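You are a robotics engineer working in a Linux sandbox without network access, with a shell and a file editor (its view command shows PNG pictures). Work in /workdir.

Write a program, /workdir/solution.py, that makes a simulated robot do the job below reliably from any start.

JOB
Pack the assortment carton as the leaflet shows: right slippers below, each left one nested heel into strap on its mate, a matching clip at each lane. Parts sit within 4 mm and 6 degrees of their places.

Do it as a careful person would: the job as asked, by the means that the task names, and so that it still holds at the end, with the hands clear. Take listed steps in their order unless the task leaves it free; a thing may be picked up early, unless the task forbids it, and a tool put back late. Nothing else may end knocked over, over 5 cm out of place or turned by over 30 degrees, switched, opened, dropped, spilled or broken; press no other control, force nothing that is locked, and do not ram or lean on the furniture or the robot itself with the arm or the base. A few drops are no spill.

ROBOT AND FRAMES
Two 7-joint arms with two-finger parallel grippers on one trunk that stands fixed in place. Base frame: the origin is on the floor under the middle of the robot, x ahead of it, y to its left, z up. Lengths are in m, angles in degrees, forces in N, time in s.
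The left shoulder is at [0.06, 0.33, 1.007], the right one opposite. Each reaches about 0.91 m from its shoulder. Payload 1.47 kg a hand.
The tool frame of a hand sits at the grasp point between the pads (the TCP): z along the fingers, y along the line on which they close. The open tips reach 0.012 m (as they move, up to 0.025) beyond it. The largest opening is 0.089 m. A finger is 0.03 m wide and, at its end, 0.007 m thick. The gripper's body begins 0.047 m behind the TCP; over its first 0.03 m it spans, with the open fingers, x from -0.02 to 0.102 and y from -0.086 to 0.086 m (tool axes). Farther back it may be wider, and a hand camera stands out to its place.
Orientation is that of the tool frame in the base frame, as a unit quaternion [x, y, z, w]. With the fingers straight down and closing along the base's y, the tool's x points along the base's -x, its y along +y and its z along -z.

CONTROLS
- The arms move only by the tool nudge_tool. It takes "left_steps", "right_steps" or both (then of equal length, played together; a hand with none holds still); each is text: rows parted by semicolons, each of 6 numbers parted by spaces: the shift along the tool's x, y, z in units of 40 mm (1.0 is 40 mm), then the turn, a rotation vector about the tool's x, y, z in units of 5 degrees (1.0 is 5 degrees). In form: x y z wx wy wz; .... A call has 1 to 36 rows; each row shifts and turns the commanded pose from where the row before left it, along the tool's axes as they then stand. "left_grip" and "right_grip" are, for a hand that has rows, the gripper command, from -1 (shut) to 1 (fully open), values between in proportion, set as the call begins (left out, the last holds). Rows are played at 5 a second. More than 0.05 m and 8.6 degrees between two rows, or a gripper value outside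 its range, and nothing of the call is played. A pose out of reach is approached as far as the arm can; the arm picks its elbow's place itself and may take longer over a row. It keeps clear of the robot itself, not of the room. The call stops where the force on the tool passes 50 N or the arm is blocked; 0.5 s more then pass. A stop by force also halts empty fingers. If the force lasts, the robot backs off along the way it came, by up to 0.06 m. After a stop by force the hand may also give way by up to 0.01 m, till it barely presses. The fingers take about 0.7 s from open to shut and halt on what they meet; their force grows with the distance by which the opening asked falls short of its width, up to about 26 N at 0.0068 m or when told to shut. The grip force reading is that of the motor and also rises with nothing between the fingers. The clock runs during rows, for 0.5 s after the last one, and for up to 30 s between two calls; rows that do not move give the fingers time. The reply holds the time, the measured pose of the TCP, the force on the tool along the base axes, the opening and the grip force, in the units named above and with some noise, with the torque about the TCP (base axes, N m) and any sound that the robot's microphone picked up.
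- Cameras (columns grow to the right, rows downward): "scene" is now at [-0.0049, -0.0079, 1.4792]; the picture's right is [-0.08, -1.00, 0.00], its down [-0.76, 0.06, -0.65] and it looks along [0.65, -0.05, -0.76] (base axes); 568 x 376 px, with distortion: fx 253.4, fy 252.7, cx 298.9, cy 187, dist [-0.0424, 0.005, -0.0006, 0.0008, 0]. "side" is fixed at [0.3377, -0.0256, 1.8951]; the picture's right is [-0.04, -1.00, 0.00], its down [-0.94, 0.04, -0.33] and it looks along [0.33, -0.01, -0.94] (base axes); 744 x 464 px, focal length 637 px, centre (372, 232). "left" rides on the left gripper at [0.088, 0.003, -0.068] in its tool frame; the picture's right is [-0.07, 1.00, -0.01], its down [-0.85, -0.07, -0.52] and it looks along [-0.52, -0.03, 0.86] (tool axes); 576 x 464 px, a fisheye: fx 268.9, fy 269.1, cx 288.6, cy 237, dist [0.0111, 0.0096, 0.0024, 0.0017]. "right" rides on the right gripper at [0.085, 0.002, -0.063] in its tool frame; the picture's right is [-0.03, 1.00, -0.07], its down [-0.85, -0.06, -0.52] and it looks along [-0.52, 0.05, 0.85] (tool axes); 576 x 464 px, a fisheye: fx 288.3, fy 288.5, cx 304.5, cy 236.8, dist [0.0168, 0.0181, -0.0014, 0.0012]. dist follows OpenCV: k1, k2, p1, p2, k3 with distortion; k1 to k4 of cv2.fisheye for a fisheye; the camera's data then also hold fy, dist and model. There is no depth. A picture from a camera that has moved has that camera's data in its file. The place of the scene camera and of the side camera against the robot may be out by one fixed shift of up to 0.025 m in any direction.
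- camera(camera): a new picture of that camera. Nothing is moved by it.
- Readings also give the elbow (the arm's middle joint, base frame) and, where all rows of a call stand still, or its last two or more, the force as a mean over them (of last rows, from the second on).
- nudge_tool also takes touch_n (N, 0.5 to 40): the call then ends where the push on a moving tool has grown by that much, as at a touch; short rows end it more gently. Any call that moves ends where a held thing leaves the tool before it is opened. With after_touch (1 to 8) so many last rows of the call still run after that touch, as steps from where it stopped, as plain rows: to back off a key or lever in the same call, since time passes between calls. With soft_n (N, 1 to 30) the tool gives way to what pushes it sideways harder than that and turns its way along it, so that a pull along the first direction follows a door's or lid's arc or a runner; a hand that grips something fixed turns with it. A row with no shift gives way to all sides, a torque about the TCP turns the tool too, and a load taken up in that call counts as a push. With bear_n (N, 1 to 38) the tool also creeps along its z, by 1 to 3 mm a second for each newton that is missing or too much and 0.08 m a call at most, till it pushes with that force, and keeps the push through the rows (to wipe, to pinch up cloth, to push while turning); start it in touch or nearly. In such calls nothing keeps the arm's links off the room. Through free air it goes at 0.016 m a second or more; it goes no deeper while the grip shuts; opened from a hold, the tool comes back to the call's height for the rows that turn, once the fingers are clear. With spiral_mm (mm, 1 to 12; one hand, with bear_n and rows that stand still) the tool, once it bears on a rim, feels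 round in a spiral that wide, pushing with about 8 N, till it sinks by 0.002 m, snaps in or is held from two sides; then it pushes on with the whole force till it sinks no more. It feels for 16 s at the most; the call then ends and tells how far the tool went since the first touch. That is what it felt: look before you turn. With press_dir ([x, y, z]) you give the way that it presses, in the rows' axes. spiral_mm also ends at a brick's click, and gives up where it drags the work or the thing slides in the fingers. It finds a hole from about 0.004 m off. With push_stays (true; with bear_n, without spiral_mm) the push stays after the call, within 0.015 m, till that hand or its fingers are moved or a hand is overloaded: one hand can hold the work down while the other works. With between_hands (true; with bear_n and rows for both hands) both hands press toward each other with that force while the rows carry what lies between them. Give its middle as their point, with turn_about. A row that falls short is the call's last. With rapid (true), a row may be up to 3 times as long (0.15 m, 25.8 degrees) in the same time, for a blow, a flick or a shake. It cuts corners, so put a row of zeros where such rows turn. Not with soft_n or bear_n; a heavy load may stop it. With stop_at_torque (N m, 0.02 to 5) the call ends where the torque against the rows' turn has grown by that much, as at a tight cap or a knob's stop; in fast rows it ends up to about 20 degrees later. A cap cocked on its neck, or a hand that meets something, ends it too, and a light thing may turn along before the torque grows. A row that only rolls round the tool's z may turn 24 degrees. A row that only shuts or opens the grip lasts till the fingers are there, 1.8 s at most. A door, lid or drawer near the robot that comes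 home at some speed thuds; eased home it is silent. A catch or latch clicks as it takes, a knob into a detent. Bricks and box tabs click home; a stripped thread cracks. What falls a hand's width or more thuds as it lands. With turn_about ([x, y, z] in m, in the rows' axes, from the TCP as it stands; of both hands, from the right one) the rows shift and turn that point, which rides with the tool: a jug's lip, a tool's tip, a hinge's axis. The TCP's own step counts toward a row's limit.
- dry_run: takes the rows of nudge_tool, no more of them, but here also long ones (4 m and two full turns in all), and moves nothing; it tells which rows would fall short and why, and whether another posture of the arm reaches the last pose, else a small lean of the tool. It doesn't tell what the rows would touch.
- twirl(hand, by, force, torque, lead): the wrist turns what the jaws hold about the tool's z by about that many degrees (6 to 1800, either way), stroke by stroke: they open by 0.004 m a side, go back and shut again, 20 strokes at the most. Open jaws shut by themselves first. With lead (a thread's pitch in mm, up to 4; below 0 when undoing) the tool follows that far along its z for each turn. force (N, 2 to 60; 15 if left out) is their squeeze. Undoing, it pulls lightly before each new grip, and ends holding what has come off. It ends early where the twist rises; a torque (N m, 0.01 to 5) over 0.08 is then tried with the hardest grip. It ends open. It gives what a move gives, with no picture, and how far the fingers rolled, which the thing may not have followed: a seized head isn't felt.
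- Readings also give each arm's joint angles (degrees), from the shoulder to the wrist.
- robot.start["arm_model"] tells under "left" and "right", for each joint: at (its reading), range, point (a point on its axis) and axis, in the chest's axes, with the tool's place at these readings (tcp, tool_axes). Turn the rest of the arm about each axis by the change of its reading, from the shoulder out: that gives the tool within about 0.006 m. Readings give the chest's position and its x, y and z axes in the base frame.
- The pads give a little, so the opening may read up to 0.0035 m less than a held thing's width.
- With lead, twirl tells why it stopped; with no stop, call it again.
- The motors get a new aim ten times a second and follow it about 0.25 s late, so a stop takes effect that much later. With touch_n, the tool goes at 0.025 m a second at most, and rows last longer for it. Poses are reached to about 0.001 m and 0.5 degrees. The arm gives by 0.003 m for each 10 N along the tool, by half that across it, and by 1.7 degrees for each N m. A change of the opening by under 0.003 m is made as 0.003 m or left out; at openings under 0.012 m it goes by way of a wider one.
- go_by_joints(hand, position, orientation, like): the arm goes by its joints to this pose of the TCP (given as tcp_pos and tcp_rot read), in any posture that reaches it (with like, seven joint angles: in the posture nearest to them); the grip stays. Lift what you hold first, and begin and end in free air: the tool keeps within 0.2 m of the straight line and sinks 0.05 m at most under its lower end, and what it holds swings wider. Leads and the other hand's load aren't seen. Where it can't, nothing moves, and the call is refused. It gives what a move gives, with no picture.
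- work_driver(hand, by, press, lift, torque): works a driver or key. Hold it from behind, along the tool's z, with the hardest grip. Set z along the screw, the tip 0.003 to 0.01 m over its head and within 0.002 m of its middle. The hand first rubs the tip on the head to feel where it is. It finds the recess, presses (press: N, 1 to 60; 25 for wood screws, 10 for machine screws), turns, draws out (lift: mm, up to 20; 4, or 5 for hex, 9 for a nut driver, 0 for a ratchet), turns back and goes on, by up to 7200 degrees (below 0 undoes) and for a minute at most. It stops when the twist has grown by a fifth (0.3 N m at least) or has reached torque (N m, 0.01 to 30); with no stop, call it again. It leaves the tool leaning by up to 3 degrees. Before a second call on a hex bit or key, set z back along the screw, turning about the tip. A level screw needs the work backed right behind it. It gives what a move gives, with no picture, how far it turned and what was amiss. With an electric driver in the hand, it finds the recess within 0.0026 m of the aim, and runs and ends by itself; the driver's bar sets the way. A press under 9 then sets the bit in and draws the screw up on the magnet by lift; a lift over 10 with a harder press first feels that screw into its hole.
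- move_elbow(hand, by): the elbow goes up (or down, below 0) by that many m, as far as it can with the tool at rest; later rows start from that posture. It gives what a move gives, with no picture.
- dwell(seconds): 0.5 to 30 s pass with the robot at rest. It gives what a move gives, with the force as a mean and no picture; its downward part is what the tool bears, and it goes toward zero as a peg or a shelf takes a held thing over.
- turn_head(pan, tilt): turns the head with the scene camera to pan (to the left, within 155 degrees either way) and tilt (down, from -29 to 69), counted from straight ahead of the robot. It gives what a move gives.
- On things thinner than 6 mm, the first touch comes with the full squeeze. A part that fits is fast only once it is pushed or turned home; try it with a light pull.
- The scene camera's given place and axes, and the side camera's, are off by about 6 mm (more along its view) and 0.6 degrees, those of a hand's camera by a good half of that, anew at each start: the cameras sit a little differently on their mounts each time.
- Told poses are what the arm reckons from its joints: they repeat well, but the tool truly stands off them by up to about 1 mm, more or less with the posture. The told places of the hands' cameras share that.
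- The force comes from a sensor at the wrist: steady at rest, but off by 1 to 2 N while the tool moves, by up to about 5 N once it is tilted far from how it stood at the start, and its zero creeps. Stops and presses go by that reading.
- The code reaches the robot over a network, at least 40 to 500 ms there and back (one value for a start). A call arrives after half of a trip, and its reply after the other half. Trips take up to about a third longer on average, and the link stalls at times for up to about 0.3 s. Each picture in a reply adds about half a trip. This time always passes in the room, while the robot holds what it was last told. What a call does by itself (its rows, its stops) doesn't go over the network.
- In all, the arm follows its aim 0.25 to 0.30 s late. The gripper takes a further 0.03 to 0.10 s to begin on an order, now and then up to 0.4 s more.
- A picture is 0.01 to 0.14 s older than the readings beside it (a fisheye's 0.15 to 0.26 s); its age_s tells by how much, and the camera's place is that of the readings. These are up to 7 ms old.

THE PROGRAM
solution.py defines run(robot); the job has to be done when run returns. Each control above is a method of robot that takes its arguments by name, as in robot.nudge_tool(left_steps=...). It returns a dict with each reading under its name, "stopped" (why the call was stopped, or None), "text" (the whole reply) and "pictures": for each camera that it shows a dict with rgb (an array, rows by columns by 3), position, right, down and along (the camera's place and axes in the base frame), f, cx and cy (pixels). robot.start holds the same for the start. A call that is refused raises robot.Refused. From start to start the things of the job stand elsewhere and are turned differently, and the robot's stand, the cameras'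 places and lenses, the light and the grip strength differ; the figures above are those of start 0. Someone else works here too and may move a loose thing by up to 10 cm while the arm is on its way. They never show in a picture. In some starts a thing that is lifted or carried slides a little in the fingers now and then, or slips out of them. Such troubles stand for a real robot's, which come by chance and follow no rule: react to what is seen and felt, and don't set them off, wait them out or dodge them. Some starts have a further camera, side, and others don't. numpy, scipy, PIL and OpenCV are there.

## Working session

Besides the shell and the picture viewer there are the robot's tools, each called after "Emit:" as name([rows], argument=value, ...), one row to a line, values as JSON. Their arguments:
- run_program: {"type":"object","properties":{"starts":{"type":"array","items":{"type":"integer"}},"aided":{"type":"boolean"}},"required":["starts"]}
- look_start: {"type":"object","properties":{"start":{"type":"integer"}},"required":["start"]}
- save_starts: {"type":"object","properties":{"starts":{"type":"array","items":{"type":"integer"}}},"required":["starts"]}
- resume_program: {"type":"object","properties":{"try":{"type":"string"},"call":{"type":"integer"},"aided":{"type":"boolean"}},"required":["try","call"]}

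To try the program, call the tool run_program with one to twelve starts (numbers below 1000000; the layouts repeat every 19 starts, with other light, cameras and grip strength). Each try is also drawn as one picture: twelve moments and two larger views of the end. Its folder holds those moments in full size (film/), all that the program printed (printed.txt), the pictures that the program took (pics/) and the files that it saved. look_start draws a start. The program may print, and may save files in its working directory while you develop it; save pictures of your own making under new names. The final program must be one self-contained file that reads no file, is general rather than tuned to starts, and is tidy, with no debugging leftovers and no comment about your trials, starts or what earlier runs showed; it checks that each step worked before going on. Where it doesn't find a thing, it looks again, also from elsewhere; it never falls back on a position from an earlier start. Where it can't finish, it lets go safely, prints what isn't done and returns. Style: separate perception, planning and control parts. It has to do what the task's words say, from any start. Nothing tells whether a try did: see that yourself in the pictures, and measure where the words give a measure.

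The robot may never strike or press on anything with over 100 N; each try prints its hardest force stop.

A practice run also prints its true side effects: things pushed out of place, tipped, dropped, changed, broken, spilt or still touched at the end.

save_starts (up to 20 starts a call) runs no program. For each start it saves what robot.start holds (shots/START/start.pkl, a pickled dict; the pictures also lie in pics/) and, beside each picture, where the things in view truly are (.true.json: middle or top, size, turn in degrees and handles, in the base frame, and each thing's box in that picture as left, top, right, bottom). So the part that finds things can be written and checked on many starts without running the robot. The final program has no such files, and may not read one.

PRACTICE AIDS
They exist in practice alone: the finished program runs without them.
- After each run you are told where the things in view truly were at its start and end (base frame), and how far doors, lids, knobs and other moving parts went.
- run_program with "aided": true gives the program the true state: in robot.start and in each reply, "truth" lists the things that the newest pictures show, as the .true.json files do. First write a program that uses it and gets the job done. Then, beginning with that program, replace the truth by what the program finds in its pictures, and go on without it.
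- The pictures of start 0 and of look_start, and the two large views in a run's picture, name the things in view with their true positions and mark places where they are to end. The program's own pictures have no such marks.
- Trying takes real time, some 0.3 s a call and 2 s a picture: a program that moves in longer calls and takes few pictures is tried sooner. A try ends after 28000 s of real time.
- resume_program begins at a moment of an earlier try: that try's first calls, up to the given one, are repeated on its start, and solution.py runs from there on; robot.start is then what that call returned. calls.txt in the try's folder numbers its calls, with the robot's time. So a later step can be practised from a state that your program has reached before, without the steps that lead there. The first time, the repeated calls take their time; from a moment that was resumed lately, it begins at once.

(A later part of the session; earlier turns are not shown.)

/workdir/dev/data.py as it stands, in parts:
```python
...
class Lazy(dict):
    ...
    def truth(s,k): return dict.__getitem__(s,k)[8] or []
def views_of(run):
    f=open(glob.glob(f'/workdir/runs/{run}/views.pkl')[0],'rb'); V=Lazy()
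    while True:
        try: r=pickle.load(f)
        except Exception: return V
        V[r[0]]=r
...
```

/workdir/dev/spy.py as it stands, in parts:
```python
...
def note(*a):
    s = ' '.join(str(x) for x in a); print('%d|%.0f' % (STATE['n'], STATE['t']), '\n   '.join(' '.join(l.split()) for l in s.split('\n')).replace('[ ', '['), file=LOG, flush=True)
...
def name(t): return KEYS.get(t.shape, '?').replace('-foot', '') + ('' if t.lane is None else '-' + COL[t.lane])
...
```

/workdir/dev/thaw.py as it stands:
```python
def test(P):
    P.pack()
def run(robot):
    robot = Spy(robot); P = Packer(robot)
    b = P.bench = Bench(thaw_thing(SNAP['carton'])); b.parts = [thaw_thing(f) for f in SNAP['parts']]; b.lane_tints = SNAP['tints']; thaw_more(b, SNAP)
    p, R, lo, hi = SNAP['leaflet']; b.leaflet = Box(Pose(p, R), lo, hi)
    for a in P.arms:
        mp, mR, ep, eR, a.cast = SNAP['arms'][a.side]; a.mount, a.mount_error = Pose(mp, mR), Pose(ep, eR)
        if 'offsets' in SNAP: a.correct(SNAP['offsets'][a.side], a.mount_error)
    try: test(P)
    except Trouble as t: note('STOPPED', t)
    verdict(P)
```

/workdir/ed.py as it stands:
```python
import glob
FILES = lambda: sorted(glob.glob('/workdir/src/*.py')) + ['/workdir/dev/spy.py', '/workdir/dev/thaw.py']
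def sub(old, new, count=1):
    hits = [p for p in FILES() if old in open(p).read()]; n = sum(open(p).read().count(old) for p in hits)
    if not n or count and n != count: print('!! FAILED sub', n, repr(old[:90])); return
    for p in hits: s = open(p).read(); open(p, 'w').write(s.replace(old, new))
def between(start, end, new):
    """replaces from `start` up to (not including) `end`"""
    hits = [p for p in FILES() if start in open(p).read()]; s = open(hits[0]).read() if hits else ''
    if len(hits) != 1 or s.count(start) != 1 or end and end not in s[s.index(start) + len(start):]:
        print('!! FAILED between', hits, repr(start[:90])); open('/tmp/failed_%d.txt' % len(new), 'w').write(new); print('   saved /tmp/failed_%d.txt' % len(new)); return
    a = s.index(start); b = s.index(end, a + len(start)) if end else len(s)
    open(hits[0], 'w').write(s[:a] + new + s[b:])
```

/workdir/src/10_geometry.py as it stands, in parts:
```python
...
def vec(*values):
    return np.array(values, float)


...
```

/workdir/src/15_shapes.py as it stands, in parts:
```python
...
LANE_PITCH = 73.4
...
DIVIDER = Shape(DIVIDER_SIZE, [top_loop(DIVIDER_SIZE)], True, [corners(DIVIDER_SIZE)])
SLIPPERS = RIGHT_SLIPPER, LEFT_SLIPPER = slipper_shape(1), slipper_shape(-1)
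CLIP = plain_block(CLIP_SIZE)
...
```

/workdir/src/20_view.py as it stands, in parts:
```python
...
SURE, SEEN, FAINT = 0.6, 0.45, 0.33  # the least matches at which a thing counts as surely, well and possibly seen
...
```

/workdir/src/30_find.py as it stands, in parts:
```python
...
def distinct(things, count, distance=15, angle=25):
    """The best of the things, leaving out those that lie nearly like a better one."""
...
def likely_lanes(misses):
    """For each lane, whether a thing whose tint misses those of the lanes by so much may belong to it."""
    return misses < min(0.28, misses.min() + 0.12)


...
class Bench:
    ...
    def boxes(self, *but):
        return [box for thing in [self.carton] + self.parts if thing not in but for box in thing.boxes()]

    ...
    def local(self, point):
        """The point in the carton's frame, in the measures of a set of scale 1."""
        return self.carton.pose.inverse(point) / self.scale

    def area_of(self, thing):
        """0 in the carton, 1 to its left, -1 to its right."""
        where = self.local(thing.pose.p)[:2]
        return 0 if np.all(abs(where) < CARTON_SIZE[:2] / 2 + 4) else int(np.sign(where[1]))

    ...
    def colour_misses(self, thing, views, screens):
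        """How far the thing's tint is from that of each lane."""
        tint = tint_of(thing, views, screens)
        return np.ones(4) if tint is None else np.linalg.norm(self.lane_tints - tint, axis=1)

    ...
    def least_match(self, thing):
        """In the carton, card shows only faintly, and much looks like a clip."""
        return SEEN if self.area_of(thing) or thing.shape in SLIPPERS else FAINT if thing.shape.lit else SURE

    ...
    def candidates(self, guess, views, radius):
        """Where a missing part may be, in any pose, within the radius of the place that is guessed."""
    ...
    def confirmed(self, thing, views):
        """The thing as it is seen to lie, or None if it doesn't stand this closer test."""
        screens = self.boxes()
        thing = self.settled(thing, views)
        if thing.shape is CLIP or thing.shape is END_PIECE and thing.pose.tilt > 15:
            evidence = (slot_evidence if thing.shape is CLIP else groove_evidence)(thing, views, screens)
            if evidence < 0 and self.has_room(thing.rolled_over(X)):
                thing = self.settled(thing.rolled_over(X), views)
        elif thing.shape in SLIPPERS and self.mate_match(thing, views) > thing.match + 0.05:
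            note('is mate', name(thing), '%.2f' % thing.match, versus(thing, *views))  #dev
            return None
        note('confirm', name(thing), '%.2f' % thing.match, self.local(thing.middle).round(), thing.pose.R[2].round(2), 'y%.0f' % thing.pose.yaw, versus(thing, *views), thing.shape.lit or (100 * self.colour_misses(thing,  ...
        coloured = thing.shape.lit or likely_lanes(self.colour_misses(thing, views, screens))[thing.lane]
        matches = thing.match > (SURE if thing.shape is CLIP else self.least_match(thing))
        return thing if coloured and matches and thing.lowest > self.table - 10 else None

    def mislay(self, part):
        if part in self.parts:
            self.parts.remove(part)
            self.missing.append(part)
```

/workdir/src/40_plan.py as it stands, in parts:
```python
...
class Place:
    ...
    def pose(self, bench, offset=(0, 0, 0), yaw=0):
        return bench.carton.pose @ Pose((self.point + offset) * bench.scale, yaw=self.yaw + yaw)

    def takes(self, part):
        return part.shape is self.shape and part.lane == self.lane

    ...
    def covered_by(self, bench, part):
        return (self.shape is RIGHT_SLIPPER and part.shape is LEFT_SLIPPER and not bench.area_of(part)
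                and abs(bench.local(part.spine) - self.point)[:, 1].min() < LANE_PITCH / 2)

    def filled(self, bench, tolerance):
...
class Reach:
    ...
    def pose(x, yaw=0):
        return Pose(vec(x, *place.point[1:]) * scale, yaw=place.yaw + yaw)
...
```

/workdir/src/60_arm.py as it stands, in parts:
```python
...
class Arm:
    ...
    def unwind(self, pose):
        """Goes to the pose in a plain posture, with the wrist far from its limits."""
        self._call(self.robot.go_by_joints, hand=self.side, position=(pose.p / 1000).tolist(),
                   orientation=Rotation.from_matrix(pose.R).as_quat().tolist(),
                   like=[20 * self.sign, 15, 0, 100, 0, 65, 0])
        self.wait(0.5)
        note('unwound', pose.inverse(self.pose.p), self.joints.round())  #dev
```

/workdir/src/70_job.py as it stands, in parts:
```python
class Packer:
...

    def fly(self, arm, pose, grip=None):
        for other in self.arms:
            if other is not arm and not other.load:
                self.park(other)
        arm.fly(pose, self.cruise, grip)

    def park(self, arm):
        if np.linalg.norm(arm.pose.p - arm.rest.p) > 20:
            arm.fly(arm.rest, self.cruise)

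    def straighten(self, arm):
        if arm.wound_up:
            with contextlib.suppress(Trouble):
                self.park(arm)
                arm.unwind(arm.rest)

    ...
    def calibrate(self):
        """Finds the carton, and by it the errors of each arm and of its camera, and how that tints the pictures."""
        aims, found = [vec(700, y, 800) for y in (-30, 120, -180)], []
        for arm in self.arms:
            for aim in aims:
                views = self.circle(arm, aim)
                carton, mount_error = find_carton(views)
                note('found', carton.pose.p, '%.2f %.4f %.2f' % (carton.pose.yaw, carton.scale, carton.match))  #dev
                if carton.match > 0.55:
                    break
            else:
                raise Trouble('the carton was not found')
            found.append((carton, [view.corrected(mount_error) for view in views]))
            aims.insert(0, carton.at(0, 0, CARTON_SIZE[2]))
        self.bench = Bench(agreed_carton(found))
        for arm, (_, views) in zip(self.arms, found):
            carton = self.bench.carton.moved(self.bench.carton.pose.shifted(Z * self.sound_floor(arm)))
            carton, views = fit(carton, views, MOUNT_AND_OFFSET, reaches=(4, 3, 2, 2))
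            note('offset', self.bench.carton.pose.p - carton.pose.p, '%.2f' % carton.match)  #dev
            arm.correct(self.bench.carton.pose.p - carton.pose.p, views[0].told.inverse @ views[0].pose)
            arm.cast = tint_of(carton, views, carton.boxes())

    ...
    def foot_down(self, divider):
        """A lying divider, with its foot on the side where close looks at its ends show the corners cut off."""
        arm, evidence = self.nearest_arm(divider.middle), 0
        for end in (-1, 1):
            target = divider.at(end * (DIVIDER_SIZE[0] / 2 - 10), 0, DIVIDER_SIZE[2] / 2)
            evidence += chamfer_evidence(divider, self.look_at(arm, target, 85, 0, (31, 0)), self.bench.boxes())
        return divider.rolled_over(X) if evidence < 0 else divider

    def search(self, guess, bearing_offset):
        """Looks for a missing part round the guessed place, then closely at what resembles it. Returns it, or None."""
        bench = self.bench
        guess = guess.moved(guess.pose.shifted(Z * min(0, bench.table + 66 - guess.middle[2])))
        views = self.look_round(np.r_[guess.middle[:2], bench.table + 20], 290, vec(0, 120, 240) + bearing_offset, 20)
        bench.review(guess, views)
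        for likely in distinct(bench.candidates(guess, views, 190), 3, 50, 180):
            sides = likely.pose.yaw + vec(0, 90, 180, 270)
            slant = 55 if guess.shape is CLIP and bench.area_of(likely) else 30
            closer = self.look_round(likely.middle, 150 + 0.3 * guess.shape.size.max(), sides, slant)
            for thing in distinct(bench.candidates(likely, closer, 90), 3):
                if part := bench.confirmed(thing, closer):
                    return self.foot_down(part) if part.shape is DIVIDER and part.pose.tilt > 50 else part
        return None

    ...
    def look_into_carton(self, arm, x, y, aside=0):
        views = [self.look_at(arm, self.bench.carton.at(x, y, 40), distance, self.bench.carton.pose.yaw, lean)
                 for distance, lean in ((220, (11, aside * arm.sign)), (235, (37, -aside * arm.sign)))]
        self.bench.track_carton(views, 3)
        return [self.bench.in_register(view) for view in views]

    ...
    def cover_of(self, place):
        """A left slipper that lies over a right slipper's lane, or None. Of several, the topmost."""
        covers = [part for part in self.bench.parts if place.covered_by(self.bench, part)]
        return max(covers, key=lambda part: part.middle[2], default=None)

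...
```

```bash
cd /workdir; ./seg 047_start197 889 900 250 | head -5; ./seg 047_start197 300 336 135 | grep -v -E "present|cands|^0\.[0-9]"; ./seg 047_start197 478 520 135 | grep -v -E "present|cands|^0\.[0-9]" | head -14; ./seg 047_start195 0 110 135 | grep -A12 "survey -1" | head -13; ./seg 047_start195 1075 1170 135 | grep -v -E "present|cands|^0\.[0-9]|drift|track (right|left)" | head -40; cat dev/show.py
```

```text
889|2175 TEXT right hand out of reach, approached as far as the arm can: row 2 (row 2: the arm can't take that pose from this posture; short by 0.032 m and 4.0 degrees) [-12 5 21 143 -40 -7 53]
889|2175 MISS it fell short [-116.5 -321.4 99.1] [-12 5 21 143 -40 -7 53]
891|2178 VERDICT OK 0.37 real 2418s
piece [0.1 -0.9 0.6] d1.1 a0.2
piece [0.2 0.3 0.6] d0.7 a0.2
304|631 track right-green 0.71 [-2.2 -1 -0 ] t0 T[-0.2 -1 0.7] y0.4 t0
304|631 at [-0.9 2 -0 ] -0.2
304|631 == right slipper 3
304|631 carry left put_slipper lean 45 w78 gcost 45 cost 56 [-61 -32 62] 180 t0
308|643 track right-blue 0.78 [-0 1.4 0 ] t0 T[0.5 -1.6 0.6] y0.3 t0
312|653 grip w66.0/5 [17 81 -31 45 10 16 13] twist 1 slack 12
315|661 load right-blue w65.5/5 assumed T[-3.5 -3.9 1.2] y0.1 t1 own t0
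315|661 seen m0.69 [-0 1.1 0.5] [-2.6 -0 0 ] T[-3.5 -5 0.5] y0.1 t1 own t3
324|674 track right-blue 0.84 [-3 -2.6 -0 ] t0 T[-0.2 -1.6 0.4] y0.3 t0
324|674 at [-89.9 8.4 57 ] -90.1
324|674 == right slipper 2
336|702 track right-green 0.75 [2.9 -0.4 -0 ] t0 T[-0.3 -1.8 0.6] y0.1 t0
336|702 at [-48.4 -2.8 -0 ] 5.0
336|702 == right slipper 2
483|1138 track right-white 0.73 [-1.3 -1.1 -0 ] t0 T[0 -0.8 0.6] y-0.4 t0
483|1138 at [-1 1.1 -0 ] -0.6
483|1138 == right slipper 2
502|1189 confirm right-green 0.74 [-15 34 27] [0 -0 1] y-88 T[-0.3 -1.5 1 ] y0.0 t0 [40 7 37 23]
502|1189 == right slipper 2
510|1225 track right-green 0.72 [-0.7 0.2 -0 ] t0 T[-0.6 -1.2 0.6] y-0.3 t0
510|1225 drift [-0.7 0.2] 1.3 [-0.7 0.2] 1.3
512|1227 track right-green 0.74 [-1.1 -0.7 -0 ] t0 T[-0.1 -1.8 0.6] y-0.0 t0
512|1227 drift [-1.1 -0.7] 2.1 [-1.8 -0.5] 3.4
514|1228 track right-green 0.73 [-1.5 0.5 -0 ] t0 T[-0.3 -1.2 0.6] y-0.3 t0
514|1228 drift [-1.5 0.5] 1.4 [-2.5 -0.1] 4.8
61|159 survey -1
piece 0.69 [698 -216 733] T[1 -1 0.5] y-0.1 t0
piece 0.63 [752 -173 733] T[1.2 -0.8 0.4] y-0.2 t0
right-green 0.59 [671 -429 733] T[0.6 -0.2 0.4] y-0.8 t0
right-white 0.58 [565 -401 733] T[0.5 -0.9 0.4] y0.3 t0
right-blue 0.57 [896 -389 733] T[-0.9 -3.4 0.4] y-0.0 t0
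left-white 0.68 [784 -390 733] T[1.2 0.5 0.4] y-0.3 t0
clip-pink 0.65 [715 -274 733] T[-0.5 -1.6 -0 ] y-0.5 t0
clip-white 0.65 [655 -331 733] -
clip-blue 0.64 [576 -307 733] T[-0 0.2 -0 ] y0.1 t0
clip-green 0.62 [642 -295 733] T[-0.5 -0.6 -0 ] y-1.7 t0
70|187 survey 1
divider 0.72 [640 242 738] T[-1.5 -0.6 -0.1] y0.0 t0
1075|3347 survey -1
clip-blue 0.69 [577 -306 733] T[0.3 1.1 -0 ] y0.3 t0
clip-green 0.67 [657 -341 733] T[-12.9 10.5 -0 ] y-4.3 t0
1084|3375 survey 1
1084|3375 == clip 2
1084|3375 carry right put_clip lean 0 w10 gcost 0 cost 0 [-139 37 53] 90 t0
1087|3394 track clip-green 0.80 [-0.6 -0.5 0 ] t0 T[-12.2 11.1 -0 ] y-5.1 t0
1090|3402 felt [-0.1 0.2 -15.4] [0 0 -0.1] 1 True F [0.3 0.5 0 ]
1090|3402 TROUBLE the fingers met something on their way down
1091|3405 == clip 2
1108|3461 slot 0.90
1108|3461 confirm clip-green 0.66 [-51 -345 13] [-0 -0 1] y3 T[-11.9 10 -0.1] y-3.3 t0 [25 18 23 5]
1108|3461 slot 0.45
1108|3461 confirm clip-green 0.61 [-62 -334 13] [-0 0 1] y-179 T[0.8 0.6 -0.1] y-1.2 t0 [39 5 27 19]
1108|3461 == clip 2
1108|3461 carry right put_clip lean 0 w10 gcost 0 cost 0 [-139 37 53] -90 t0
1110|3475 track clip-green 0.79 [0.5 -0.5 -0 ] t0 T[0.3 1.1 -0.1] y-0.2 t0
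1113|3484 felt [0.7 0.8 -15.5] [-0 0.1 -0.2] 1 True F [-0.1 0.4 0 ]
1113|3484 TROUBLE the fingers met something on their way down
1114|3486 == clip 3
1114|3486 carry right put_clip lean 0 w10 gcost 0 cost 0 [-139 -37 53] -90 t0
1116|3489 track clip-blue 0.80 [0.8 -0.1 0 ] t0 T[-0.5 1.2 -0 ] y-0.3 t0
1119|3499 grip w10.1/28 [-22 29 25 117 -20 38 42] twist -28 slack 208
1121|3506 load clip-blue w10.1/28 assumed T[0.4 -0.3 0.2] y-0.3 t0 own t0
1123|3513 felt [0.4 0 -3.7] [0.1 0.1 -0.3] 0 False F [-2.5 -1.3 5.9]
1129|3526 track clip-blue 0.86 [-0.5 0.1 0 ] t0 T[-0.1 -0.7 0.2] y-0.3 t0
1129|3526 at [0.1 0.5 0 ] 0.7
1129|3526 == clip 4
1137|3541 survey -1
clip-white 0.59 [657 -341 733] -
1146|3569 survey 1
1146|3569 == clip 4
1146|3569 carry right put_clip lean 0 w10 gcost 10 cost 10 [-139 -111 53] 90 t0
1149|3587 track clip-white 0.76 [0.2 -0.8 0 ] t0 -
1152|3596 felt [-0.1 -0 -10.3] [-0.1 0.1 0.3] 1 True F [-0.1 0.9 0 ]
1152|3596 TROUBLE the fingers met something on their way down
1153|3598 == clip 4
1170|3654 slot 1.11
1170|3654 confirm clip-white 0.64 [-49 -345 13] [-0 -0 1] y2 - [25 19 22 5]
1170|3654 == clip 4
"""python dev/show.py 024_start107 141 143 [k=scale] : views by call number with the known things drawn"""
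import sys; sys.path.insert(0,'/workdir/dev')
from data import *
run=sys.argv[1]; V=views_of(run); ims=[]; opt=dict(a.split('=') for a in sys.argv[2:] if '=' in a)
for n in (int(a) for a in sys.argv[2:] if '=' not in a):
    n=max(k for k in V if k<=n); v=V[n]; im=bgr(v)
    if opt.get('d'):
        b=bench_of(run,n)
        for t in b.parts: draw(im,v,t,screens=b.boxes(t))
    cv2.putText(im,str(n),(5,20),0,0.6,(0,255,255),2); ims.append(im)
save(ims,int(opt.get('c',2)),float(opt.get('k',1)))
```

```bash
cd /workdir; python dev/show.py 047_start195 686 865 872 874 1087 1149 2>&1 | tail -3
```

```text
(no output)
```

View /workdir/v/a.png

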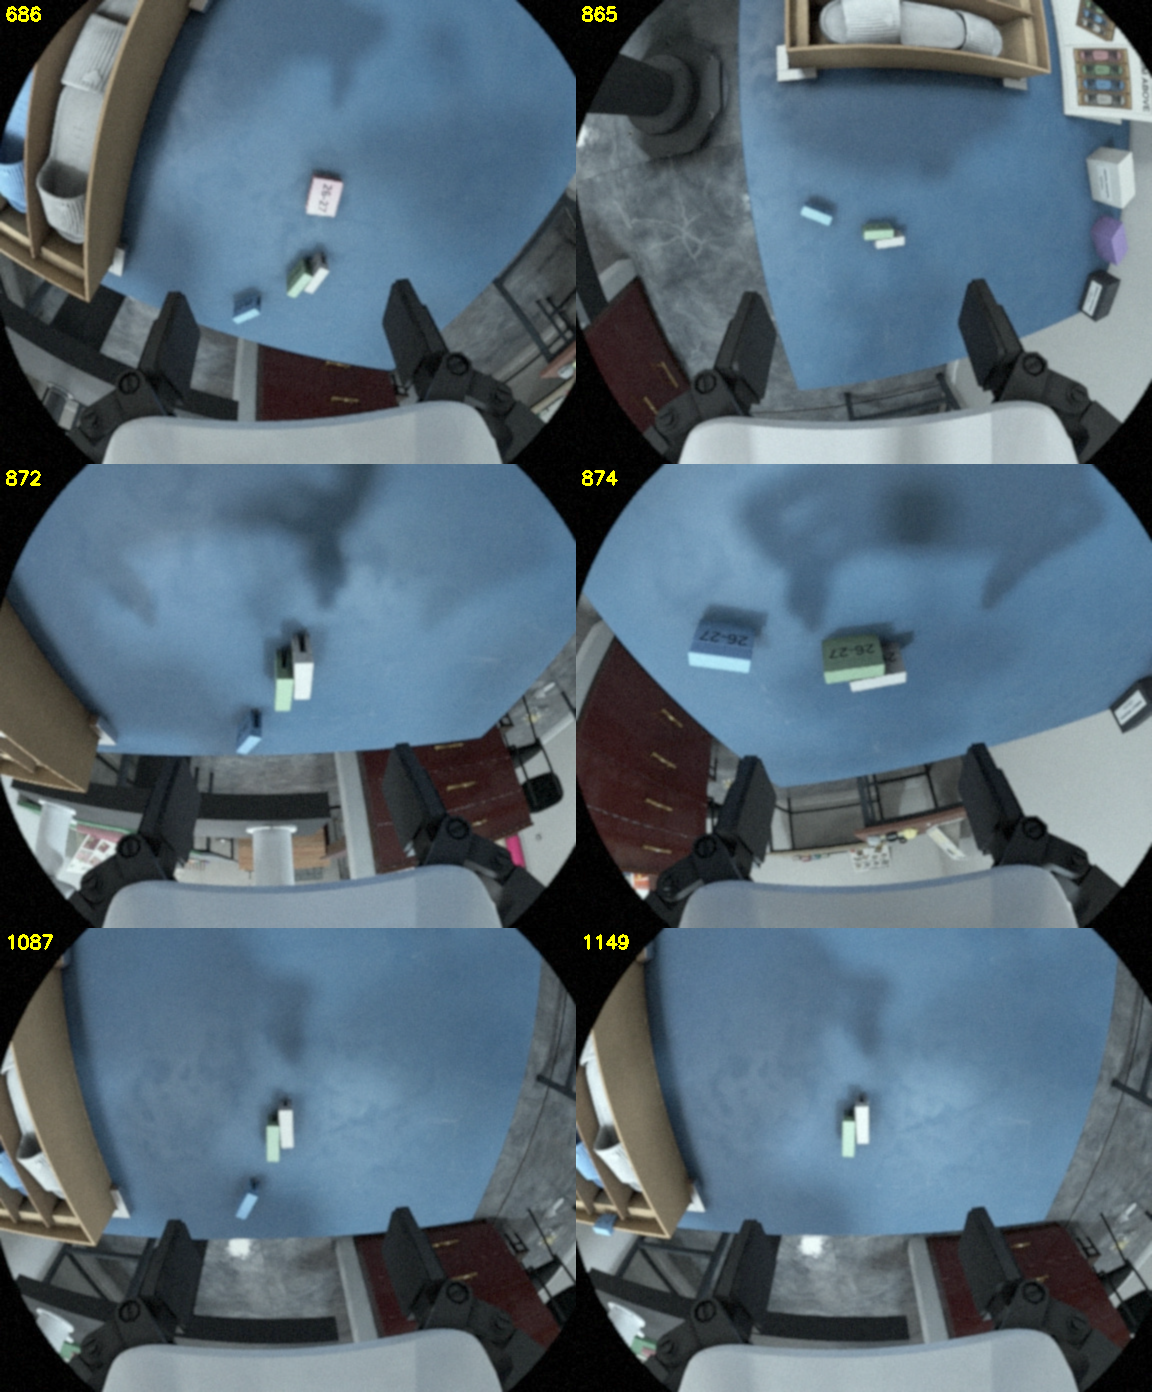

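```bash
cd /workdir/dev; cat > moved.py <<'E'
from data import *
V=views_of(sys.argv[1]); last={}
for k in sorted(V):
    for t in V.truth(k):
        if sys.argv[2] in t['name']:
            c=vec(*t['centre'])*1e3
            if t['name'] in last and np.linalg.norm(c-last[t['name']][1])>3: print(last[t['name']][0],k,t['name'],last[t['name']][1],c,t['yaw'],t['tilt'])
            last[t['name']]=k,c
E
python moved.py 047_start195 clip | head -5; python moved.py 047_start198 'pink right' | head; cd ..; ./seg 047_start195 345 385 135 | grep -v -E "present|cands|^0\.[0-9]"; ./seg 047_start195 0 700 135 | grep -E "SABO|rake|unnest|lay_as"; sed -n '1,/^def refit/p' src/30_find.py
```

```text
354 364 pink size clip [ 715. -276.  746.] [ 725. -302.  739.] 21.0 90
354 364 green size clip [ 642. -296.  746.] [ 643. -331.  746.] 2.0 0
394 401 pink size clip [ 725. -302.  739.] [ 726. -306.  739.] 22.0 90
703 709 pink size clip [ 726. -306.  739.] [ 674. -471.  798.] -90.0 90
709 715 pink size clip [ 674. -471.  798.] [ 674. -471.  739.] -90.0 90
190 196 small pink right-foot slipper [598. 299. 755.] [591. 354. 755.] -6.0 0
210 220 small pink right-foot slipper [591. 354. 755.] [-48. 476.  15.] -95.0 0
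345|882 track right-blue 0.72 [-0.2 0.1 -0 ] t0 T[0.6 -0.7 0.3] y-0.6 t0
345|882 drift [-0.2 0.1] 2.1 [-2.5 -1.5] 6.0
352|893 track right-blue 0.72 [-0.2 1.8 0 ] t0 T[0.5 -0.8 0.4] y-0.0 t0
352|893 at [1.8 -0 0 ] 1.5
352|893 == right slipper 4
352|893 carry right put_slipper lean 0 w52 gcost 2 cost 8 [-20 -111 9] -90 t4
354|898 track right-white 0.75 [0 0.5 0 ] t0 T[0.4 -1.4 0.4] y-0.1 t0
358|910 grip w43.2/8 [-2 23 0 122 -18 34 6] twist 12 slack 229
360|916 SABOTAGE right-white [638 -184 867]
362|920 TROUBLE the part has slipped out of the fingers
362|920 == right slipper 4
380|1001 track clip-white 0.46 [0.4 1.5 0 ] t0 -
380|1001 track clip-blue 0.75 [-0 -1.2 -0 ] t0 T[0 1.3 -0 ] y-0.6 t0
380|1001 track clip-green 0.17 [1.3 -0.3 0 ] t0 T[-17.9 -31.3 -0 ] y-27.0 t0
360|916 SABOTAGE right-white [638 -184 867]
532|1409 carry left unnest lean 0 w52 gcost 0 cost 1 [-36 366 -0] 116 t0
541|1440 SABOTAGE left-blue [625 369 868]
584|1576 carry left lay_aside lean 9 w42 gcost 8 cost 79 [-46 351 21] 56 t50


def overlap(a, b):
    """Whether two things would stand in each other."""
    return any(box.distance(a.spine).min() < min(a.shape.size) / 4 + 2 for box in b.boxes())


def slid_into_place(thing, views, screens):
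    """A long thin thing matches nearly as well when it is off along its length, so all such places are tried."""
    places = [thing.moved(thing.pose @ Pose(X * by)) for by in range(-100, 101, 8)]
    places.sort(key=lambda place: -match_of(place, views, screens))
    return best_of(fit(place, views, ON_LEVEL, screens)[0] for place in [thing] + places[:2])


def find_things(shapes, views, low, high, floors, scale, others, tries):
    """Things of these shapes that stand upright on one of the floor heights between `low` and `high`, best first."""
    shape, guesses, fits = shapes[0], [], []
    cell = 1.5 if shape is CLIP else 2.0 if shape.lit else 3.0
    margin = shape.size.max() * 0.55
    screens = [box for thing in others for box in thing.boxes()]
    for floor in floors:
        chart = Chart(views, vec(*low) - margin, vec(*high) + margin, floor + shape.plan[0][0, 2] * scale, cell)
        guesses += chart.search(shape, scale, 12 * tries, cell * 0.8)
    kept = []
    for guess in ranked(guesses):
        if len(kept) < tries and not any(overlap(guess, thing) for thing in others + kept):
            kept.append(guess)
    for guess in kept:
        poses = [Pose(np.r_[guess.pose.p[:2], floor], yaw=guess.pose.yaw + yaw)
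                 for yaw in range(0, shape.period, 180) for floor in floors]
        thing = best_of(fit(Thing(kind, pose, scale), views, ON_LEVEL, screens)[0] for kind in shapes for pose in poses)
        fits.append(slid_into_place(thing, views, screens) if shape is DIVIDER and thing.match > 0.3 else thing)
    found = []
    for thing in ranked(fits):
        if not any(overlap(thing, other) for other in others + found):
            found.append(thing)
    return found


def attitudes(shape, step):
    """Rotations that lay the shape in all ways, so finely that none of its points jumps by more than the step."""
    long = np.argmax(shape.size)
    swing = min(22.5, np.degrees(2 * step / shape.size[long]))
    period = 360 if shape in SLIPPERS else 180
    steepest = 20 if shape.lit else 90
    for pitch in np.linspace(-steepest, steepest, 2 * round(steepest / swing / 1.3) + 1):
        for yaw in np.linspace(0, period, int(period * cos(pitch) / swing) + 1, endpoint=False):
            for roll in np.arange(0, period, 22.5):
                yield turn(Z * yaw) @ turn((Y, X)[long] * pitch) @ turn((X, Y)[long] * roll)


def guesses_in_any_pose(shape, scale, views, spot, floor):
    """Poses of all kinds, round the spot and up to a carton's height over the floor, that fit the views' edges."""
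    cell, size = (1.6, 160) if shape is CLIP else (3.6, 144 if shape.lit else 108)
    low = spot[:2] - cell * size / 2
    levels = floor + np.arange(4, 125, 5.5 * cell)
    charts = np.array([[cv2.split(cv2.GaussianBlur(Chart([view], low, low + cell * (size - 0.5), level, cell).edges,
                                                   (0, 0), 1.0))[:2] for view in views] for level in levels])
    spectra, guesses = fft.rfft2(charts), []
    for R in attitudes(shape, 4.4 * cell):
        centred = Pose(R=R) @ Pose(-Z * shape.size[2] * scale / 2)
        gaps = levels - floor + Thing(shape, centred, scale).lowest
        possible = np.flatnonzero((gaps > -3 * cell) & (gaps < CARTON_SIZE[2] + 3 * cell))
        middle, kernels = np.r_[spot[:2], np.clip(spot[2], *levels[possible[[0, -1]]])], []
        for eye in (view.pose.p - middle for view in views):
            points, directions, _ = Thing(shape, centred, scale).edges(eye)
            rays = np.array([points, points + directions]) - eye
            here, ahead = eye - rays * eye[2] / rays[..., 2:]
            kernels.append(stencil(-here / cell, ahead - here, size))
        scores = fft.irfft2((spectra[possible] * fft.rfft2(np.array(kernels))).sum((1, 2)))
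        level, *peak = np.unravel_index(np.argmax(scores), scores.shape)
        middle = np.r_[low + cell * vec(*peak), levels[possible][level]]
        guesses.append(Thing(shape, centred.shifted(middle), scale, scores.max()))
    return guesses


def distinct(things, count, distance=15, angle=25):
    """The best of the things, leaving out those that lie nearly like a better one."""
    kept = []
    for thing in ranked(things):
        if len(kept) < count and all(np.linalg.norm(thing.middle - other.middle) > distance
                                     or angle_of(thing.pose.R.T @ other.pose.R) > angle for other in kept):
            kept.append(thing)
    return kept


def find_in_any_pose(shape, scale, views, spot, floor):
    """The likeliest poses of a thing that may lie anyhow near the spot."""
    def fitted(thing):
        return fit(thing, views, ANY_POSE, reaches=(18, 15, 12, 9, 6, 4, 3, 2))[0]
    found = []
    for thing in distinct(map(fitted, distinct(guesses_in_any_pose(shape, scale, views, spot, floor), 40)), 4):
        swings = np.minimum(20, 2000 / np.sqrt((shape.size ** 2).sum() - shape.size ** 2))
        for swing in np.concatenate([np.diag(swings) * share for share in (1, -1, 0.5, -0.5)]):
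            thing = best_of([thing, fitted(thing.moved(thing.pose.turned(thing.pose.R @ swing, thing.middle)))])
        found.append(thing)
    return found


def slot_evidence(clip, views, screens):
    """Above zero if a clip's narrow faces show its slot where it should be, below zero if it is rolled over.

    An end face shows where the slot ends; the underside shows the slot as a stripe.
    """
    (x, _, z), evidence = CLIP_SIZE / 2, 0
    for view, up, side in itertools.product(views, (-1, 1), (-1, 0, 1)):
        if side:
            normal, probes = side * X, [[(side * x, y, z + up * level) for y in (-1, 0, 1)] for level in (5, 1.5, 6)]
        else:
            normal, probes = -up * Z, [[(along, y, z - up * z) for along in (-8, 0, 8)] for y in (-3, 0, 3)]
        points = clip.pose(vec(*probes) * clip.scale)
        facing = clip.pose.R @ normal @ unit(view.pose.p - clip.middle)
        if facing > 0.35 and view.shows(points, screens).all():
            light = np.log(sample(view.image, view.project(points)).mean((1, 2)) + 4)
            evidence += up * facing * abs(light @ (-0.5, 1, -0.5))
    note('  slot %.2f' % evidence)  #dev
    return evidence


def groove_evidence(piece, views, screens):
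    """Above zero if an end piece's grooves show dark in the face that should have them, below zero if in the other."""
    evidence = 0
    for view in views:
        facing = piece.facing(view.pose.p)
        face = np.sign(facing) * END_PIECE_SIZE[1] / 2
        probes = [(k * LANE_PITCH, face, z) for k in (-1, 0, 1) for z in range(8, 40, 5)]
        points = piece.pose(np.array([probes, probes + 12 * X]) * piece.scale)
        shown = view.shows(points, screens).all(0)
        if abs(facing) > 0.3 and shown.sum() > 3:
            groove, plain = np.log(sample(view.image, view.project(points[:, shown])).mean((1, 2)) + 4)
            evidence += facing * (groove + 0.12 - plain)
    return evidence


def chamfer_evidence(divider, view, screens):
    """Above zero if a close view of a divider's end shows the lower corner cut off, below zero if the upper one."""
    divider, _ = fit(divider, [view], ON_LEVEL, screens)
    end, face, _ = np.sign(divider.pose.inverse(view.pose.p))
    evidence = 0
    for level, inward in ((0, 1), (1, -1)):
        corner = DIVIDER_SIZE * (end / 2, face / 2, level)
        points = np.array([divider.at(*corner + depth * vec(-end, 0, inward)) for depth in (0.7, 3.5, -1)])
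        tip, inside, outside = sample(view.image, view.project(points))
        vote = np.linalg.norm(tip - inside) - np.linalg.norm(tip - outside)
        note('  chamfer', level, '%.1f' % (inward * vote), view.shows(points, screens).all())  #dev
        evidence += inward * vote * view.shows(points, screens).all()
    return evidence


def tint_of(thing, views, screens=()):
    """The thing's tint, or None if no view shows it. A clip's top glares, so its faces are looked at if they show."""
    span = 0.2 if thing.shape is CLIP else vec(0.3, 0.42)
    shares = span * np.array(list(itertools.product(np.linspace(-1, 1, 15), repeat=2)))
    height = {CARTON: FLOOR, CLIP: CLIP_SIZE[2]}.get(thing.shape, FOOTBED)
    tops, faces = [], []
    for view in views:
        patches, facing = [(tops, np.insert(shares * thing.shape.size[:2], 2, height, 1))], thing.facing(view.pose.p)
        if thing.shape is CLIP and abs(facing) > 0.2:
            patches.append((faces, np.insert(1.6 * shares + (0, 0.5), 1, np.sign(facing) / 2, 1) * CLIP_SIZE))
        for found, patch in patches:
            points = thing.pose(patch * thing.scale)
            shown = view.shows(points, screens)
            if shown.mean() > 0.3:
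                found.append(sample(view.image, view.project(points[shown])))
    return main_tint(np.concatenate(faces or tops)) - views[0].cast if faces or tops else None


def likely_lanes(misses):
    """For each lane, whether a thing whose tint misses those of the lanes by so much may belong to it."""
    return misses < min(0.28, misses.min() + 0.12)


def read_leaflet(view):
    """Finds the leaflet's picture of the packed carton from above.

    Returns the lanes' tints from left to right and the rays to the picture's corners, or None.
    """
    u, v = np.meshgrid(np.linspace(-1.2, 1.2, 720), np.linspace(-0.9, 0.9, 540))
    rays = np.dstack([u, v, np.ones_like(u)]) @ view.pose.R.T
    picture = sample(view.image, view.project(view.pose.p + rays))
    light = picture.min(-1)
    best, best_contrast = None, 0.25
    for share in (0.85, 0.7, 0.55):
        ink = cv2.morphologyEx((light < share * np.percentile(light, 92)).astype(np.uint8), cv2.MORPH_OPEN,
                               np.ones((5, 5)))
        for contour in cv2.findContours(ink, cv2.RETR_LIST, cv2.CHAIN_APPROX_SIMPLE)[0]:
            quad = np.float32([contour[np.argmax(contour[:, 0] @ way), 0]
                               for way in ((-1, -1), (1, -1), (1, 1), (-1, 1))])
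            area = cv2.contourArea(quad)
            if area < 1500 or abs(cv2.contourArea(contour) / area - 1) > 0.12:
                continue
            warp = cv2.getPerspectiveTransform(quad, np.float32([(0, 0), (100, 0), (100, 100), (0, 100)]))
            panel = cv2.warpPerspective(picture, warp, (100, 100))
            lanes = np.stack([panel[:, middle - 4:middle + 4] for middle in (13, 38, 62, 87)])
            profile = np.log(lanes.mean((2, 3)) + 4)
            straps = np.maximum(profile[:, 23:31].mean(1), profile[:, 69:77].mean(1))
            contrast = (profile[:, 40:60].mean(1) - straps).min()
            hues = np.array([main_tint(lane[40:60]) for lane in lanes]) - view.cast
            varied = min(np.linalg.norm(a - b) for a, b in itertools.combinations(hues, 2)) > 0.08
            if varied and contrast > best_contrast:
                best, best_contrast = (hues, unit(rays[tuple(quad.astype(int).T[::-1])])), contrast
    return best


def leaflet_box(eyes, corner_rays):
    """The room that the leaflet takes up, from where its lower right picture is seen to be."""
    across = np.eye(3) - np.einsum('vci,vcj->vcij', corner_rays, corner_rays)
    a, b, c, d = np.linalg.solve(across.sum(0), np.einsum('vcij,vj->ci', across, eyes)[..., None])[..., 0]
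    right = unit((b + c - a - d) * (1, 1, 0))
    normal = unit(np.cross(right, a + b - c - d))
    pose = Pose((a + b + c + d) / 4, np.c_[right, np.cross(normal, right), normal])
    return Box(pose, (-390, -75, -12), (68, 270, 2))


def refit(thing, views, screens, radius):
```

```bash
cd /workdir; grep -n "SEEN\b.*=\|SURE.*=" src/*.py | head -3; cat > /tmp/e.py <<'E'
import sys; sys.path.insert(0,'/workdir')
from ed import *
sub("""            for thing in distinct(bench.candidates(likely, closer, 90), 3):
                if part := bench.confirmed(thing, closer):
                    return self.foot_down(part) if part.shape is DIVIDER and part.pose.tilt > 50 else part
""","""            if part := bench.identified(likely, closer):
                return self.foot_down(part) if part.shape is DIVIDER and part.pose.tilt > 50 else part
""")
sub("""        coloured = thing.shape.lit or likely_lanes(self.colour_misses(thing, views, screens))[thing.lane]
        matches = thing.match > (SURE if thing.shape is CLIP else self.least_match(thing))
        return thing if coloured and matches and thing.lowest > self.table - 10 else None
""","""        matches = thing.match > (SURE if thing.shape is CLIP else self.least_match(thing))
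        return thing if matches and thing.lowest > self.table - 10 else None

    def relocate(self, clip, lane):
        \"\"\"Takes a clip that has turned up on the table to be this lane's, unless that one is on the carton.\"\"\"
        for known in (self.parts, self.missing):
            for part in known:
                if (part.shape, part.lane) == (CLIP, lane) and self.area_of(part) and self.area_of(clip):
                    known.remove(part)
                    part.pose = clip.pose
                    self.parts.append(part)
                    note('NOTE relocated', name(part))  #dev
                    return True
        return False

    def identified(self, guess, views, retries=2):
        \"\"\"The missing part, if close views show it near the guess. Its neighbours may have been moved too.\"\"\"
        for thing in distinct(self.candidates(guess, views, 90), 3, 8 if guess.shape is CLIP else 15):
            if part := self.confirmed(thing, views):
                misses = self.colour_misses(part, views, self.boxes())
                if part.shape.lit or likely_lanes(misses)[part.lane]:
                    return part
                if retries and part.shape is CLIP and misses.min() < 0.12 and self.relocate(part, np.argmin(misses)):
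                    return self.identified(guess, views, retries - 1)
        return None
""")
sub("""        return (self.shape is RIGHT_SLIPPER and part.shape is LEFT_SLIPPER and not bench.area_of(part)
                and abs(bench.local(part.spine) - self.point)[:, 1].min() < LANE_PITCH / 2)
""","""        in_lane = not bench.area_of(part) and abs(bench.local(part.spine) - self.point)[:, 1].min() < LANE_PITCH / 2
        return self.shape is RIGHT_SLIPPER and part.shape in SLIPPERS and in_lane and not self.takes(part)
""")
sub("A left slipper that lies over a right slipper's lane","Another slipper that lies over a right slipper's lane")
sub("""    def fly(self, arm, pose, grip=None):
        for other in self.arms:
            if other is not arm and not other.load:
                self.park(other)
        arm.fly(pose, self.cruise, grip)

    def park(self, arm):
        if np.linalg.norm(arm.pose.p - arm.rest.p) > 20:
            arm.fly(arm.rest, self.cruise)
""","""    def send(self, arm, pose, grip=None):
        \"\"\"An empty hand that gets stuck high up in an awkward posture is unwound and sent once more.\"\"\"
        loaded = arm.load is not None
        try:
            arm.fly(pose, self.cruise, grip)
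        except Trouble:
            if loaded or not arm.wound_up or arm.pose.p[2] < self.cruise - 10:
                raise
            arm.unwind(arm.rest)
            arm.fly(pose, self.cruise, grip)

    def fly(self, arm, pose, grip=None):
        for other in self.arms:
            if other is not arm and not other.load:
                self.park(other)
        self.send(arm, pose, grip)

    def park(self, arm):
        if np.linalg.norm(arm.pose.p - arm.rest.p) > 20:
            self.send(arm, arm.rest)
""")
sub("""        for arm in self.arms:
            views = self.look_into_carton(arm, -30, arm.sign * LANE_PITCH, 12)
""","""        for arm in self.arms:
            self.straighten(arm)
            views = self.look_into_carton(arm, -30, arm.sign * LANE_PITCH, 12)
""")
E
python /tmp/e.py; grep -h "MISS" runs/03[6-9]*/log.txt runs/04*/log.txt | grep -v "MISS None" | cut -c1-120; grep -h "MISS None" runs/04*/log.txt | cut -c1-100 | head -20; ./resume runs/047_start195 859
```

```text
src/20_view.py:7:SURE, SEEN, FAINT = 0.6, 0.45, 0.33  # the least matches at which a thing counts as surely, well and possibly seen
37|80 MISS it fell short [-29.6 -7.4 -21.5] [29. 69. 4. 22. -4. 90. -17.]
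45|100 MISS it fell short [-42. 12.7 -24.3] [32. 66. 10. 26. -9. 88. -15.]
44|98 MISS it fell short [-14.1 5.6 -17.5] [28. 67. 7. 25. -6. 88. -14.]
45|99 MISS it fell short [-52.8 17.3 -24.2] [35. 70. 12. 21. -11. 89. -16.]
44|104 MISS it fell short [-17.6 6.4 -15.2] [30. 69. 7. 24. -6. 87. -15.]
45|102 MISS it fell short [-38.3 11.4 -20.6] [32. 70. 8. 22. -7. 89. -14.]
44|98 MISS it fell short [-9.4 1.6 -14.8] [30. 68. 5. 25. -5. 87. -13.]
44|116 MISS it fell short [-43.1 13.5 -21.4] [30. 68. 9. 26. -8. 87. -15.]
44|114 MISS it fell short [-27.7 10.2 -21. ] [31. 69. 8. 23. -7. 88. -14.]
45|109 MISS it fell short [-60.6 17.7 -23.6] [35. 69. 14. 23. -13. 89. -14.]
43|95 MISS it fell short [-13.4 3.9 -15.4] [28. 68. 8. 24. -8. 89. -15.]
45|97 MISS it fell short [-42. 13. -22.1] [31. 67. 6. 24. -6. 89. -15.]
889|2175 MISS it fell short [-116.5 -321.4 99.1] [-12. 5. 21. 143. -40. -7. 53.]
185|441 MISS None [-5.3 -0.6 8.9] [32. 47. -0. 74. -12. 41. 34.]
609|1386 MISS None [-1.5 -1.2 7.9] [20. 11. -6. 119. 1. 50. -71.]
174|419 MISS None [-3.3 -1. 8.1] [36. 44. -9. 78. -3. 45. 34.]
36|78 MISS None [2. -0. 3.6] [-8. 12. -14. 99. 4. 69. -4.]
157|356 MISS None [3.4 -2.4 0.8] [16. 35. 6. 84. -9. 41. 14.]
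569|1276 MISS None [-5.7 -1.5 -0.8] [3. 12. -26. 100. 5. 70. -4.]
200|490 MISS None [-5.1 -0.8 11.6] [37. 58. 0. 55. -14. 50. 39.]
445|986 MISS None [-2.8 0.4 2.8] [32. 32. -2. 95. -11. 35. 30.]
612|1582 MISS None [0.1 -3.7 1.8] [21. 32. 16. 93. -21. 47. -45.]
1213|3624 MISS None [-1.3 -0.6 7.2] [20. 31. 18. 92. -10. 59. -49.]
152|431 MISS None [-5.1 -1.3 11.2] [39. 55. -7. 60. -5. 53. 41.]
149|364 MISS None [-3.6 1.1 8.3] [25. 26. -13. 112. -6. 25. 29.]
184|440 MISS None [-5.4 -0.7 11. ] [34. 48. -0. 74. -13. 40. 33.]
2458 solution.py
```

Emit:
resume_program(try="047_start195", call=859, aided=true)

```text
start 195: the program ran to its end; ended at 2836 s after 105 calls; force stops 0; side effects: none; picture: runs/048_start195/film.png
truly, at the start (base frame, m): slotted end piece middle [0.753, -0.174, 0.757], turned 1.0 degrees; slotted end piece middle [0.699, -0.217, 0.757], turned 2.0 degrees; card divider middle [0.639, 0.241, 0.767], turned -175.0 degrees; card divider middle [0.642, 0.214, 0.767], turned -175.0 degrees; card divider middle [0.644, 0.187, 0.767], turned -175.0 degrees; small pink right-foot slipper middle [0.614, 0.391, 0.757], turned -180.0 degrees; small pink left-foot slipper middle [0.701, 0.407, 0.757], turned 172.0 degrees; pink size clip middle [0.715, -0.276, 0.746], turned 33.0 degrees; small green right-foot slipper middle [0.67, -0.429, 0.757], turned -176.0 degrees; small green left-foot slipper middle [0.849, 0.398, 0.757], turned 39.0 degrees; green size clip middle [0.642, -0.296, 0.746], turned 22.0 degrees; small blue right-foot slipper middle [0.894, -0.392, 0.757], turned -10.0 degrees; small blue left-foot slipper middle [0.525, 0.384, 0.757], turned 11.0 degrees; blue size clip middle [0.576, -0.307, 0.746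], turned 154.0 degrees; small white right-foot slipper middle [0.566, -0.402, 0.757], turned 8.0 degrees; small white left-foot slipper middle [0.783, -0.391, 0.757], turned -172.0 degrees
truly, at the end (base frame, m): slotted end piece middle [0.816, 0.014, 0.761], turned -87.0 degrees; slotted end piece middle [0.557, -0.001, 0.761], turned 93.0 degrees; card divider middle [0.683, 0.08, 0.766], turned -177.0 degrees; card divider middle [0.686, 0.006, 0.766], turned -177.0 degrees; card divider middle [0.691, -0.068, 0.766], turned -177.0 degrees; small pink right-foot slipper middle [0.713, 0.118, 0.761], turned -84.0 degrees; small pink left-foot slipper middle [0.647, 0.117, 0.778], turned 93.0 degrees; pink size clip middle [0.541, 0.109, 0.799], turned -87.0 degrees; small green right-foot slipper middle [0.717, 0.045, 0.761], turned -88.0 degrees; small green left-foot slipper middle [0.652, 0.041, 0.778], turned 92.0 degrees; green size clip middle [0.545, 0.036, 0.799], turned -87.0 degrees; small blue right-foot slipper middle [0.719, -0.029, 0.761], turned -88.0 degrees; small blue left-foot slipper middle [0.657, -0.031, 0.778], turned 93.0 degrees; blue size clip middle [0.549, -0.038, 0.799], turned -87.0 degrees; small white right-foot slipper middle [0.725, -0.101, 0.761], turned -85.0 degrees; small white left-foot slipper middle [0.659, -0.105, 0.778], turned 93.0 degrees
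```

```bash
cd /workdir; ./seg 048_start195 0 2000 135 | grep -v -E "present|cands|^0\.[0-9]|drift|track (right|left)|==|slot|^(piece|div|right|left)" | head -60
```

```text
869|2528 track clip-white 0.43 [-0.4 0 0 ] t0 -
869|2528 track clip-blue 0.65 [-0.2 0.3 0 ] t0 T[0.3 1.1 -0.1] y-0.6 t0
878|2565 confirm clip-green 0.69 [-51 -345 13] [0 -0 1] y4 T[-12.8 10.6 -0.2] y-3.9 t0 [26 19 22 6]
878|2565 NOTE relocated clip-white
878|2565 confirm clip-green 0.67 [-63 -334 13] [-0 -0 1] y-1 T[-0.5 -0.4 -0.1] y1.5 t0 [45 8 30 25]
878|2565 carry right lay_aside lean 0 w32 gcost 14 cost 30 [-41 -476 0] 176 t0
880|2588 track clip-green 0.77 [0.4 0.1 0 ] t0 T[-0.9 -0.5 -0.1] y-0.0 t0
883|2598 grip w32.4/28 [-16 38 19 100 -17 45 -78] twist 89 slack 141
886|2608 load clip-green w32.4/28 assumed T[0.6 0.7 -0.1] y-0.2 t0 own t0
904|2667 confirm clip-green 0.68 [-41 -474 13] [-0 -0 1] y178 T[0.5 1.2 -0.1] y1.0 t0 [47 9 31 26]
904|2667 carry right put_clip lean 0 w10 gcost 0 cost 0 [-139 37 53] -90 t0
906|2681 track clip-green 0.83 [0.4 0.4 -0 ] t0 T[0.2 0.8 -0.1] y-0.2 t0
909|2691 grip w10.1/28 [-21 45 11 86 -10 49 -6] twist 12 slack 95
912|2700 load clip-green w10.1/28 assumed T[1 -0.6 0.5] y-0.5 t1 own t1
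914|2707 felt [0.8 0.2 -4 ] [-0.1 0.2 0.1] 0 False F [-2.7 -1.8 7 ]
920|2720 track clip-green 0.79 [-0.7 0.2 0 ] t0 T[-0 0.3 0.2] y-0.8 t0
920|2720 at [0.2 0.7 0 ] 0.3
920|2720 carry right put_clip lean 0 w10 gcost 0 cost 0 [-139 -37 53] -90 t0
922|2725 track clip-blue 0.81 [0.7 0.1 -0 ] t0 T[-0.5 1 -0.1] y-0.3 t0
925|2735 grip w10.1/28 [5 26 -2 118 1 36 28] twist -28 slack 208
928|2744 load clip-blue w10.1/28 assumed T[-0.1 0.2 0.3] y0.4 t0 own t0
930|2750 felt [-0.1 0.4 -3.5] [0 0 0] 0 False F [-3.2 -1.6 6.7]
936|2764 track clip-blue 0.81 [-0.4 0.2 0 ] t0 T[0 -0.5 0.2] y-0.0 t0
936|2764 at [0.2 0.4 0 ] 0.4
936|2764 carry right put_clip lean 0 w10 gcost 0 cost 0 [-139 -111 53] 90 t0
938|2769 track clip-white 0.83 [-0.5 -0.2 0 ] t0 -
941|2778 grip w10.1/28 [3 39 -5 96 4 45 -8] twist 5 slack 129
943|2784 load clip-white w10.1/28 assumed - own t0
945|2791 felt [0.6 -0.5 -3.8] [0.2 0 -0.3] 0 False F [-3.6 -0.5 7.6]
951|2804 track clip-white 0.79 [1 -0.2 0 ] t0 -
951|2804 at [0.2 1 0 ] 0.7
955|2811 track clip-blue 0.85 [0.3 0.1 -0 ] t0 T[-0.3 -0.1 0.2] y-0.8 t0
955|2811 track clip-white 0.79 [-0 -0.1 -0 ] t0 -
961|2827 track clip-pink 0.84 [0 -0.2 -0 ] t0 T[0.3 -0.1 0.2] y-0.8 t0
961|2827 track clip-green 0.84 [-0 0.2 -0 ] t0 T[-0.1 -0.6 0.2] y-0.6 t0
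964|2836 VERDICT OK 0.55 real 2132s
clip-pink [0.3 0.3 0.2] d0.5 a0.5
clip-green [-0.2 0.9 0.2] d0.9 a0.5
clip-blue [-0.7 0.4 0.2] d0.9 a0.5
clip-white own d1.0 a1.4
```

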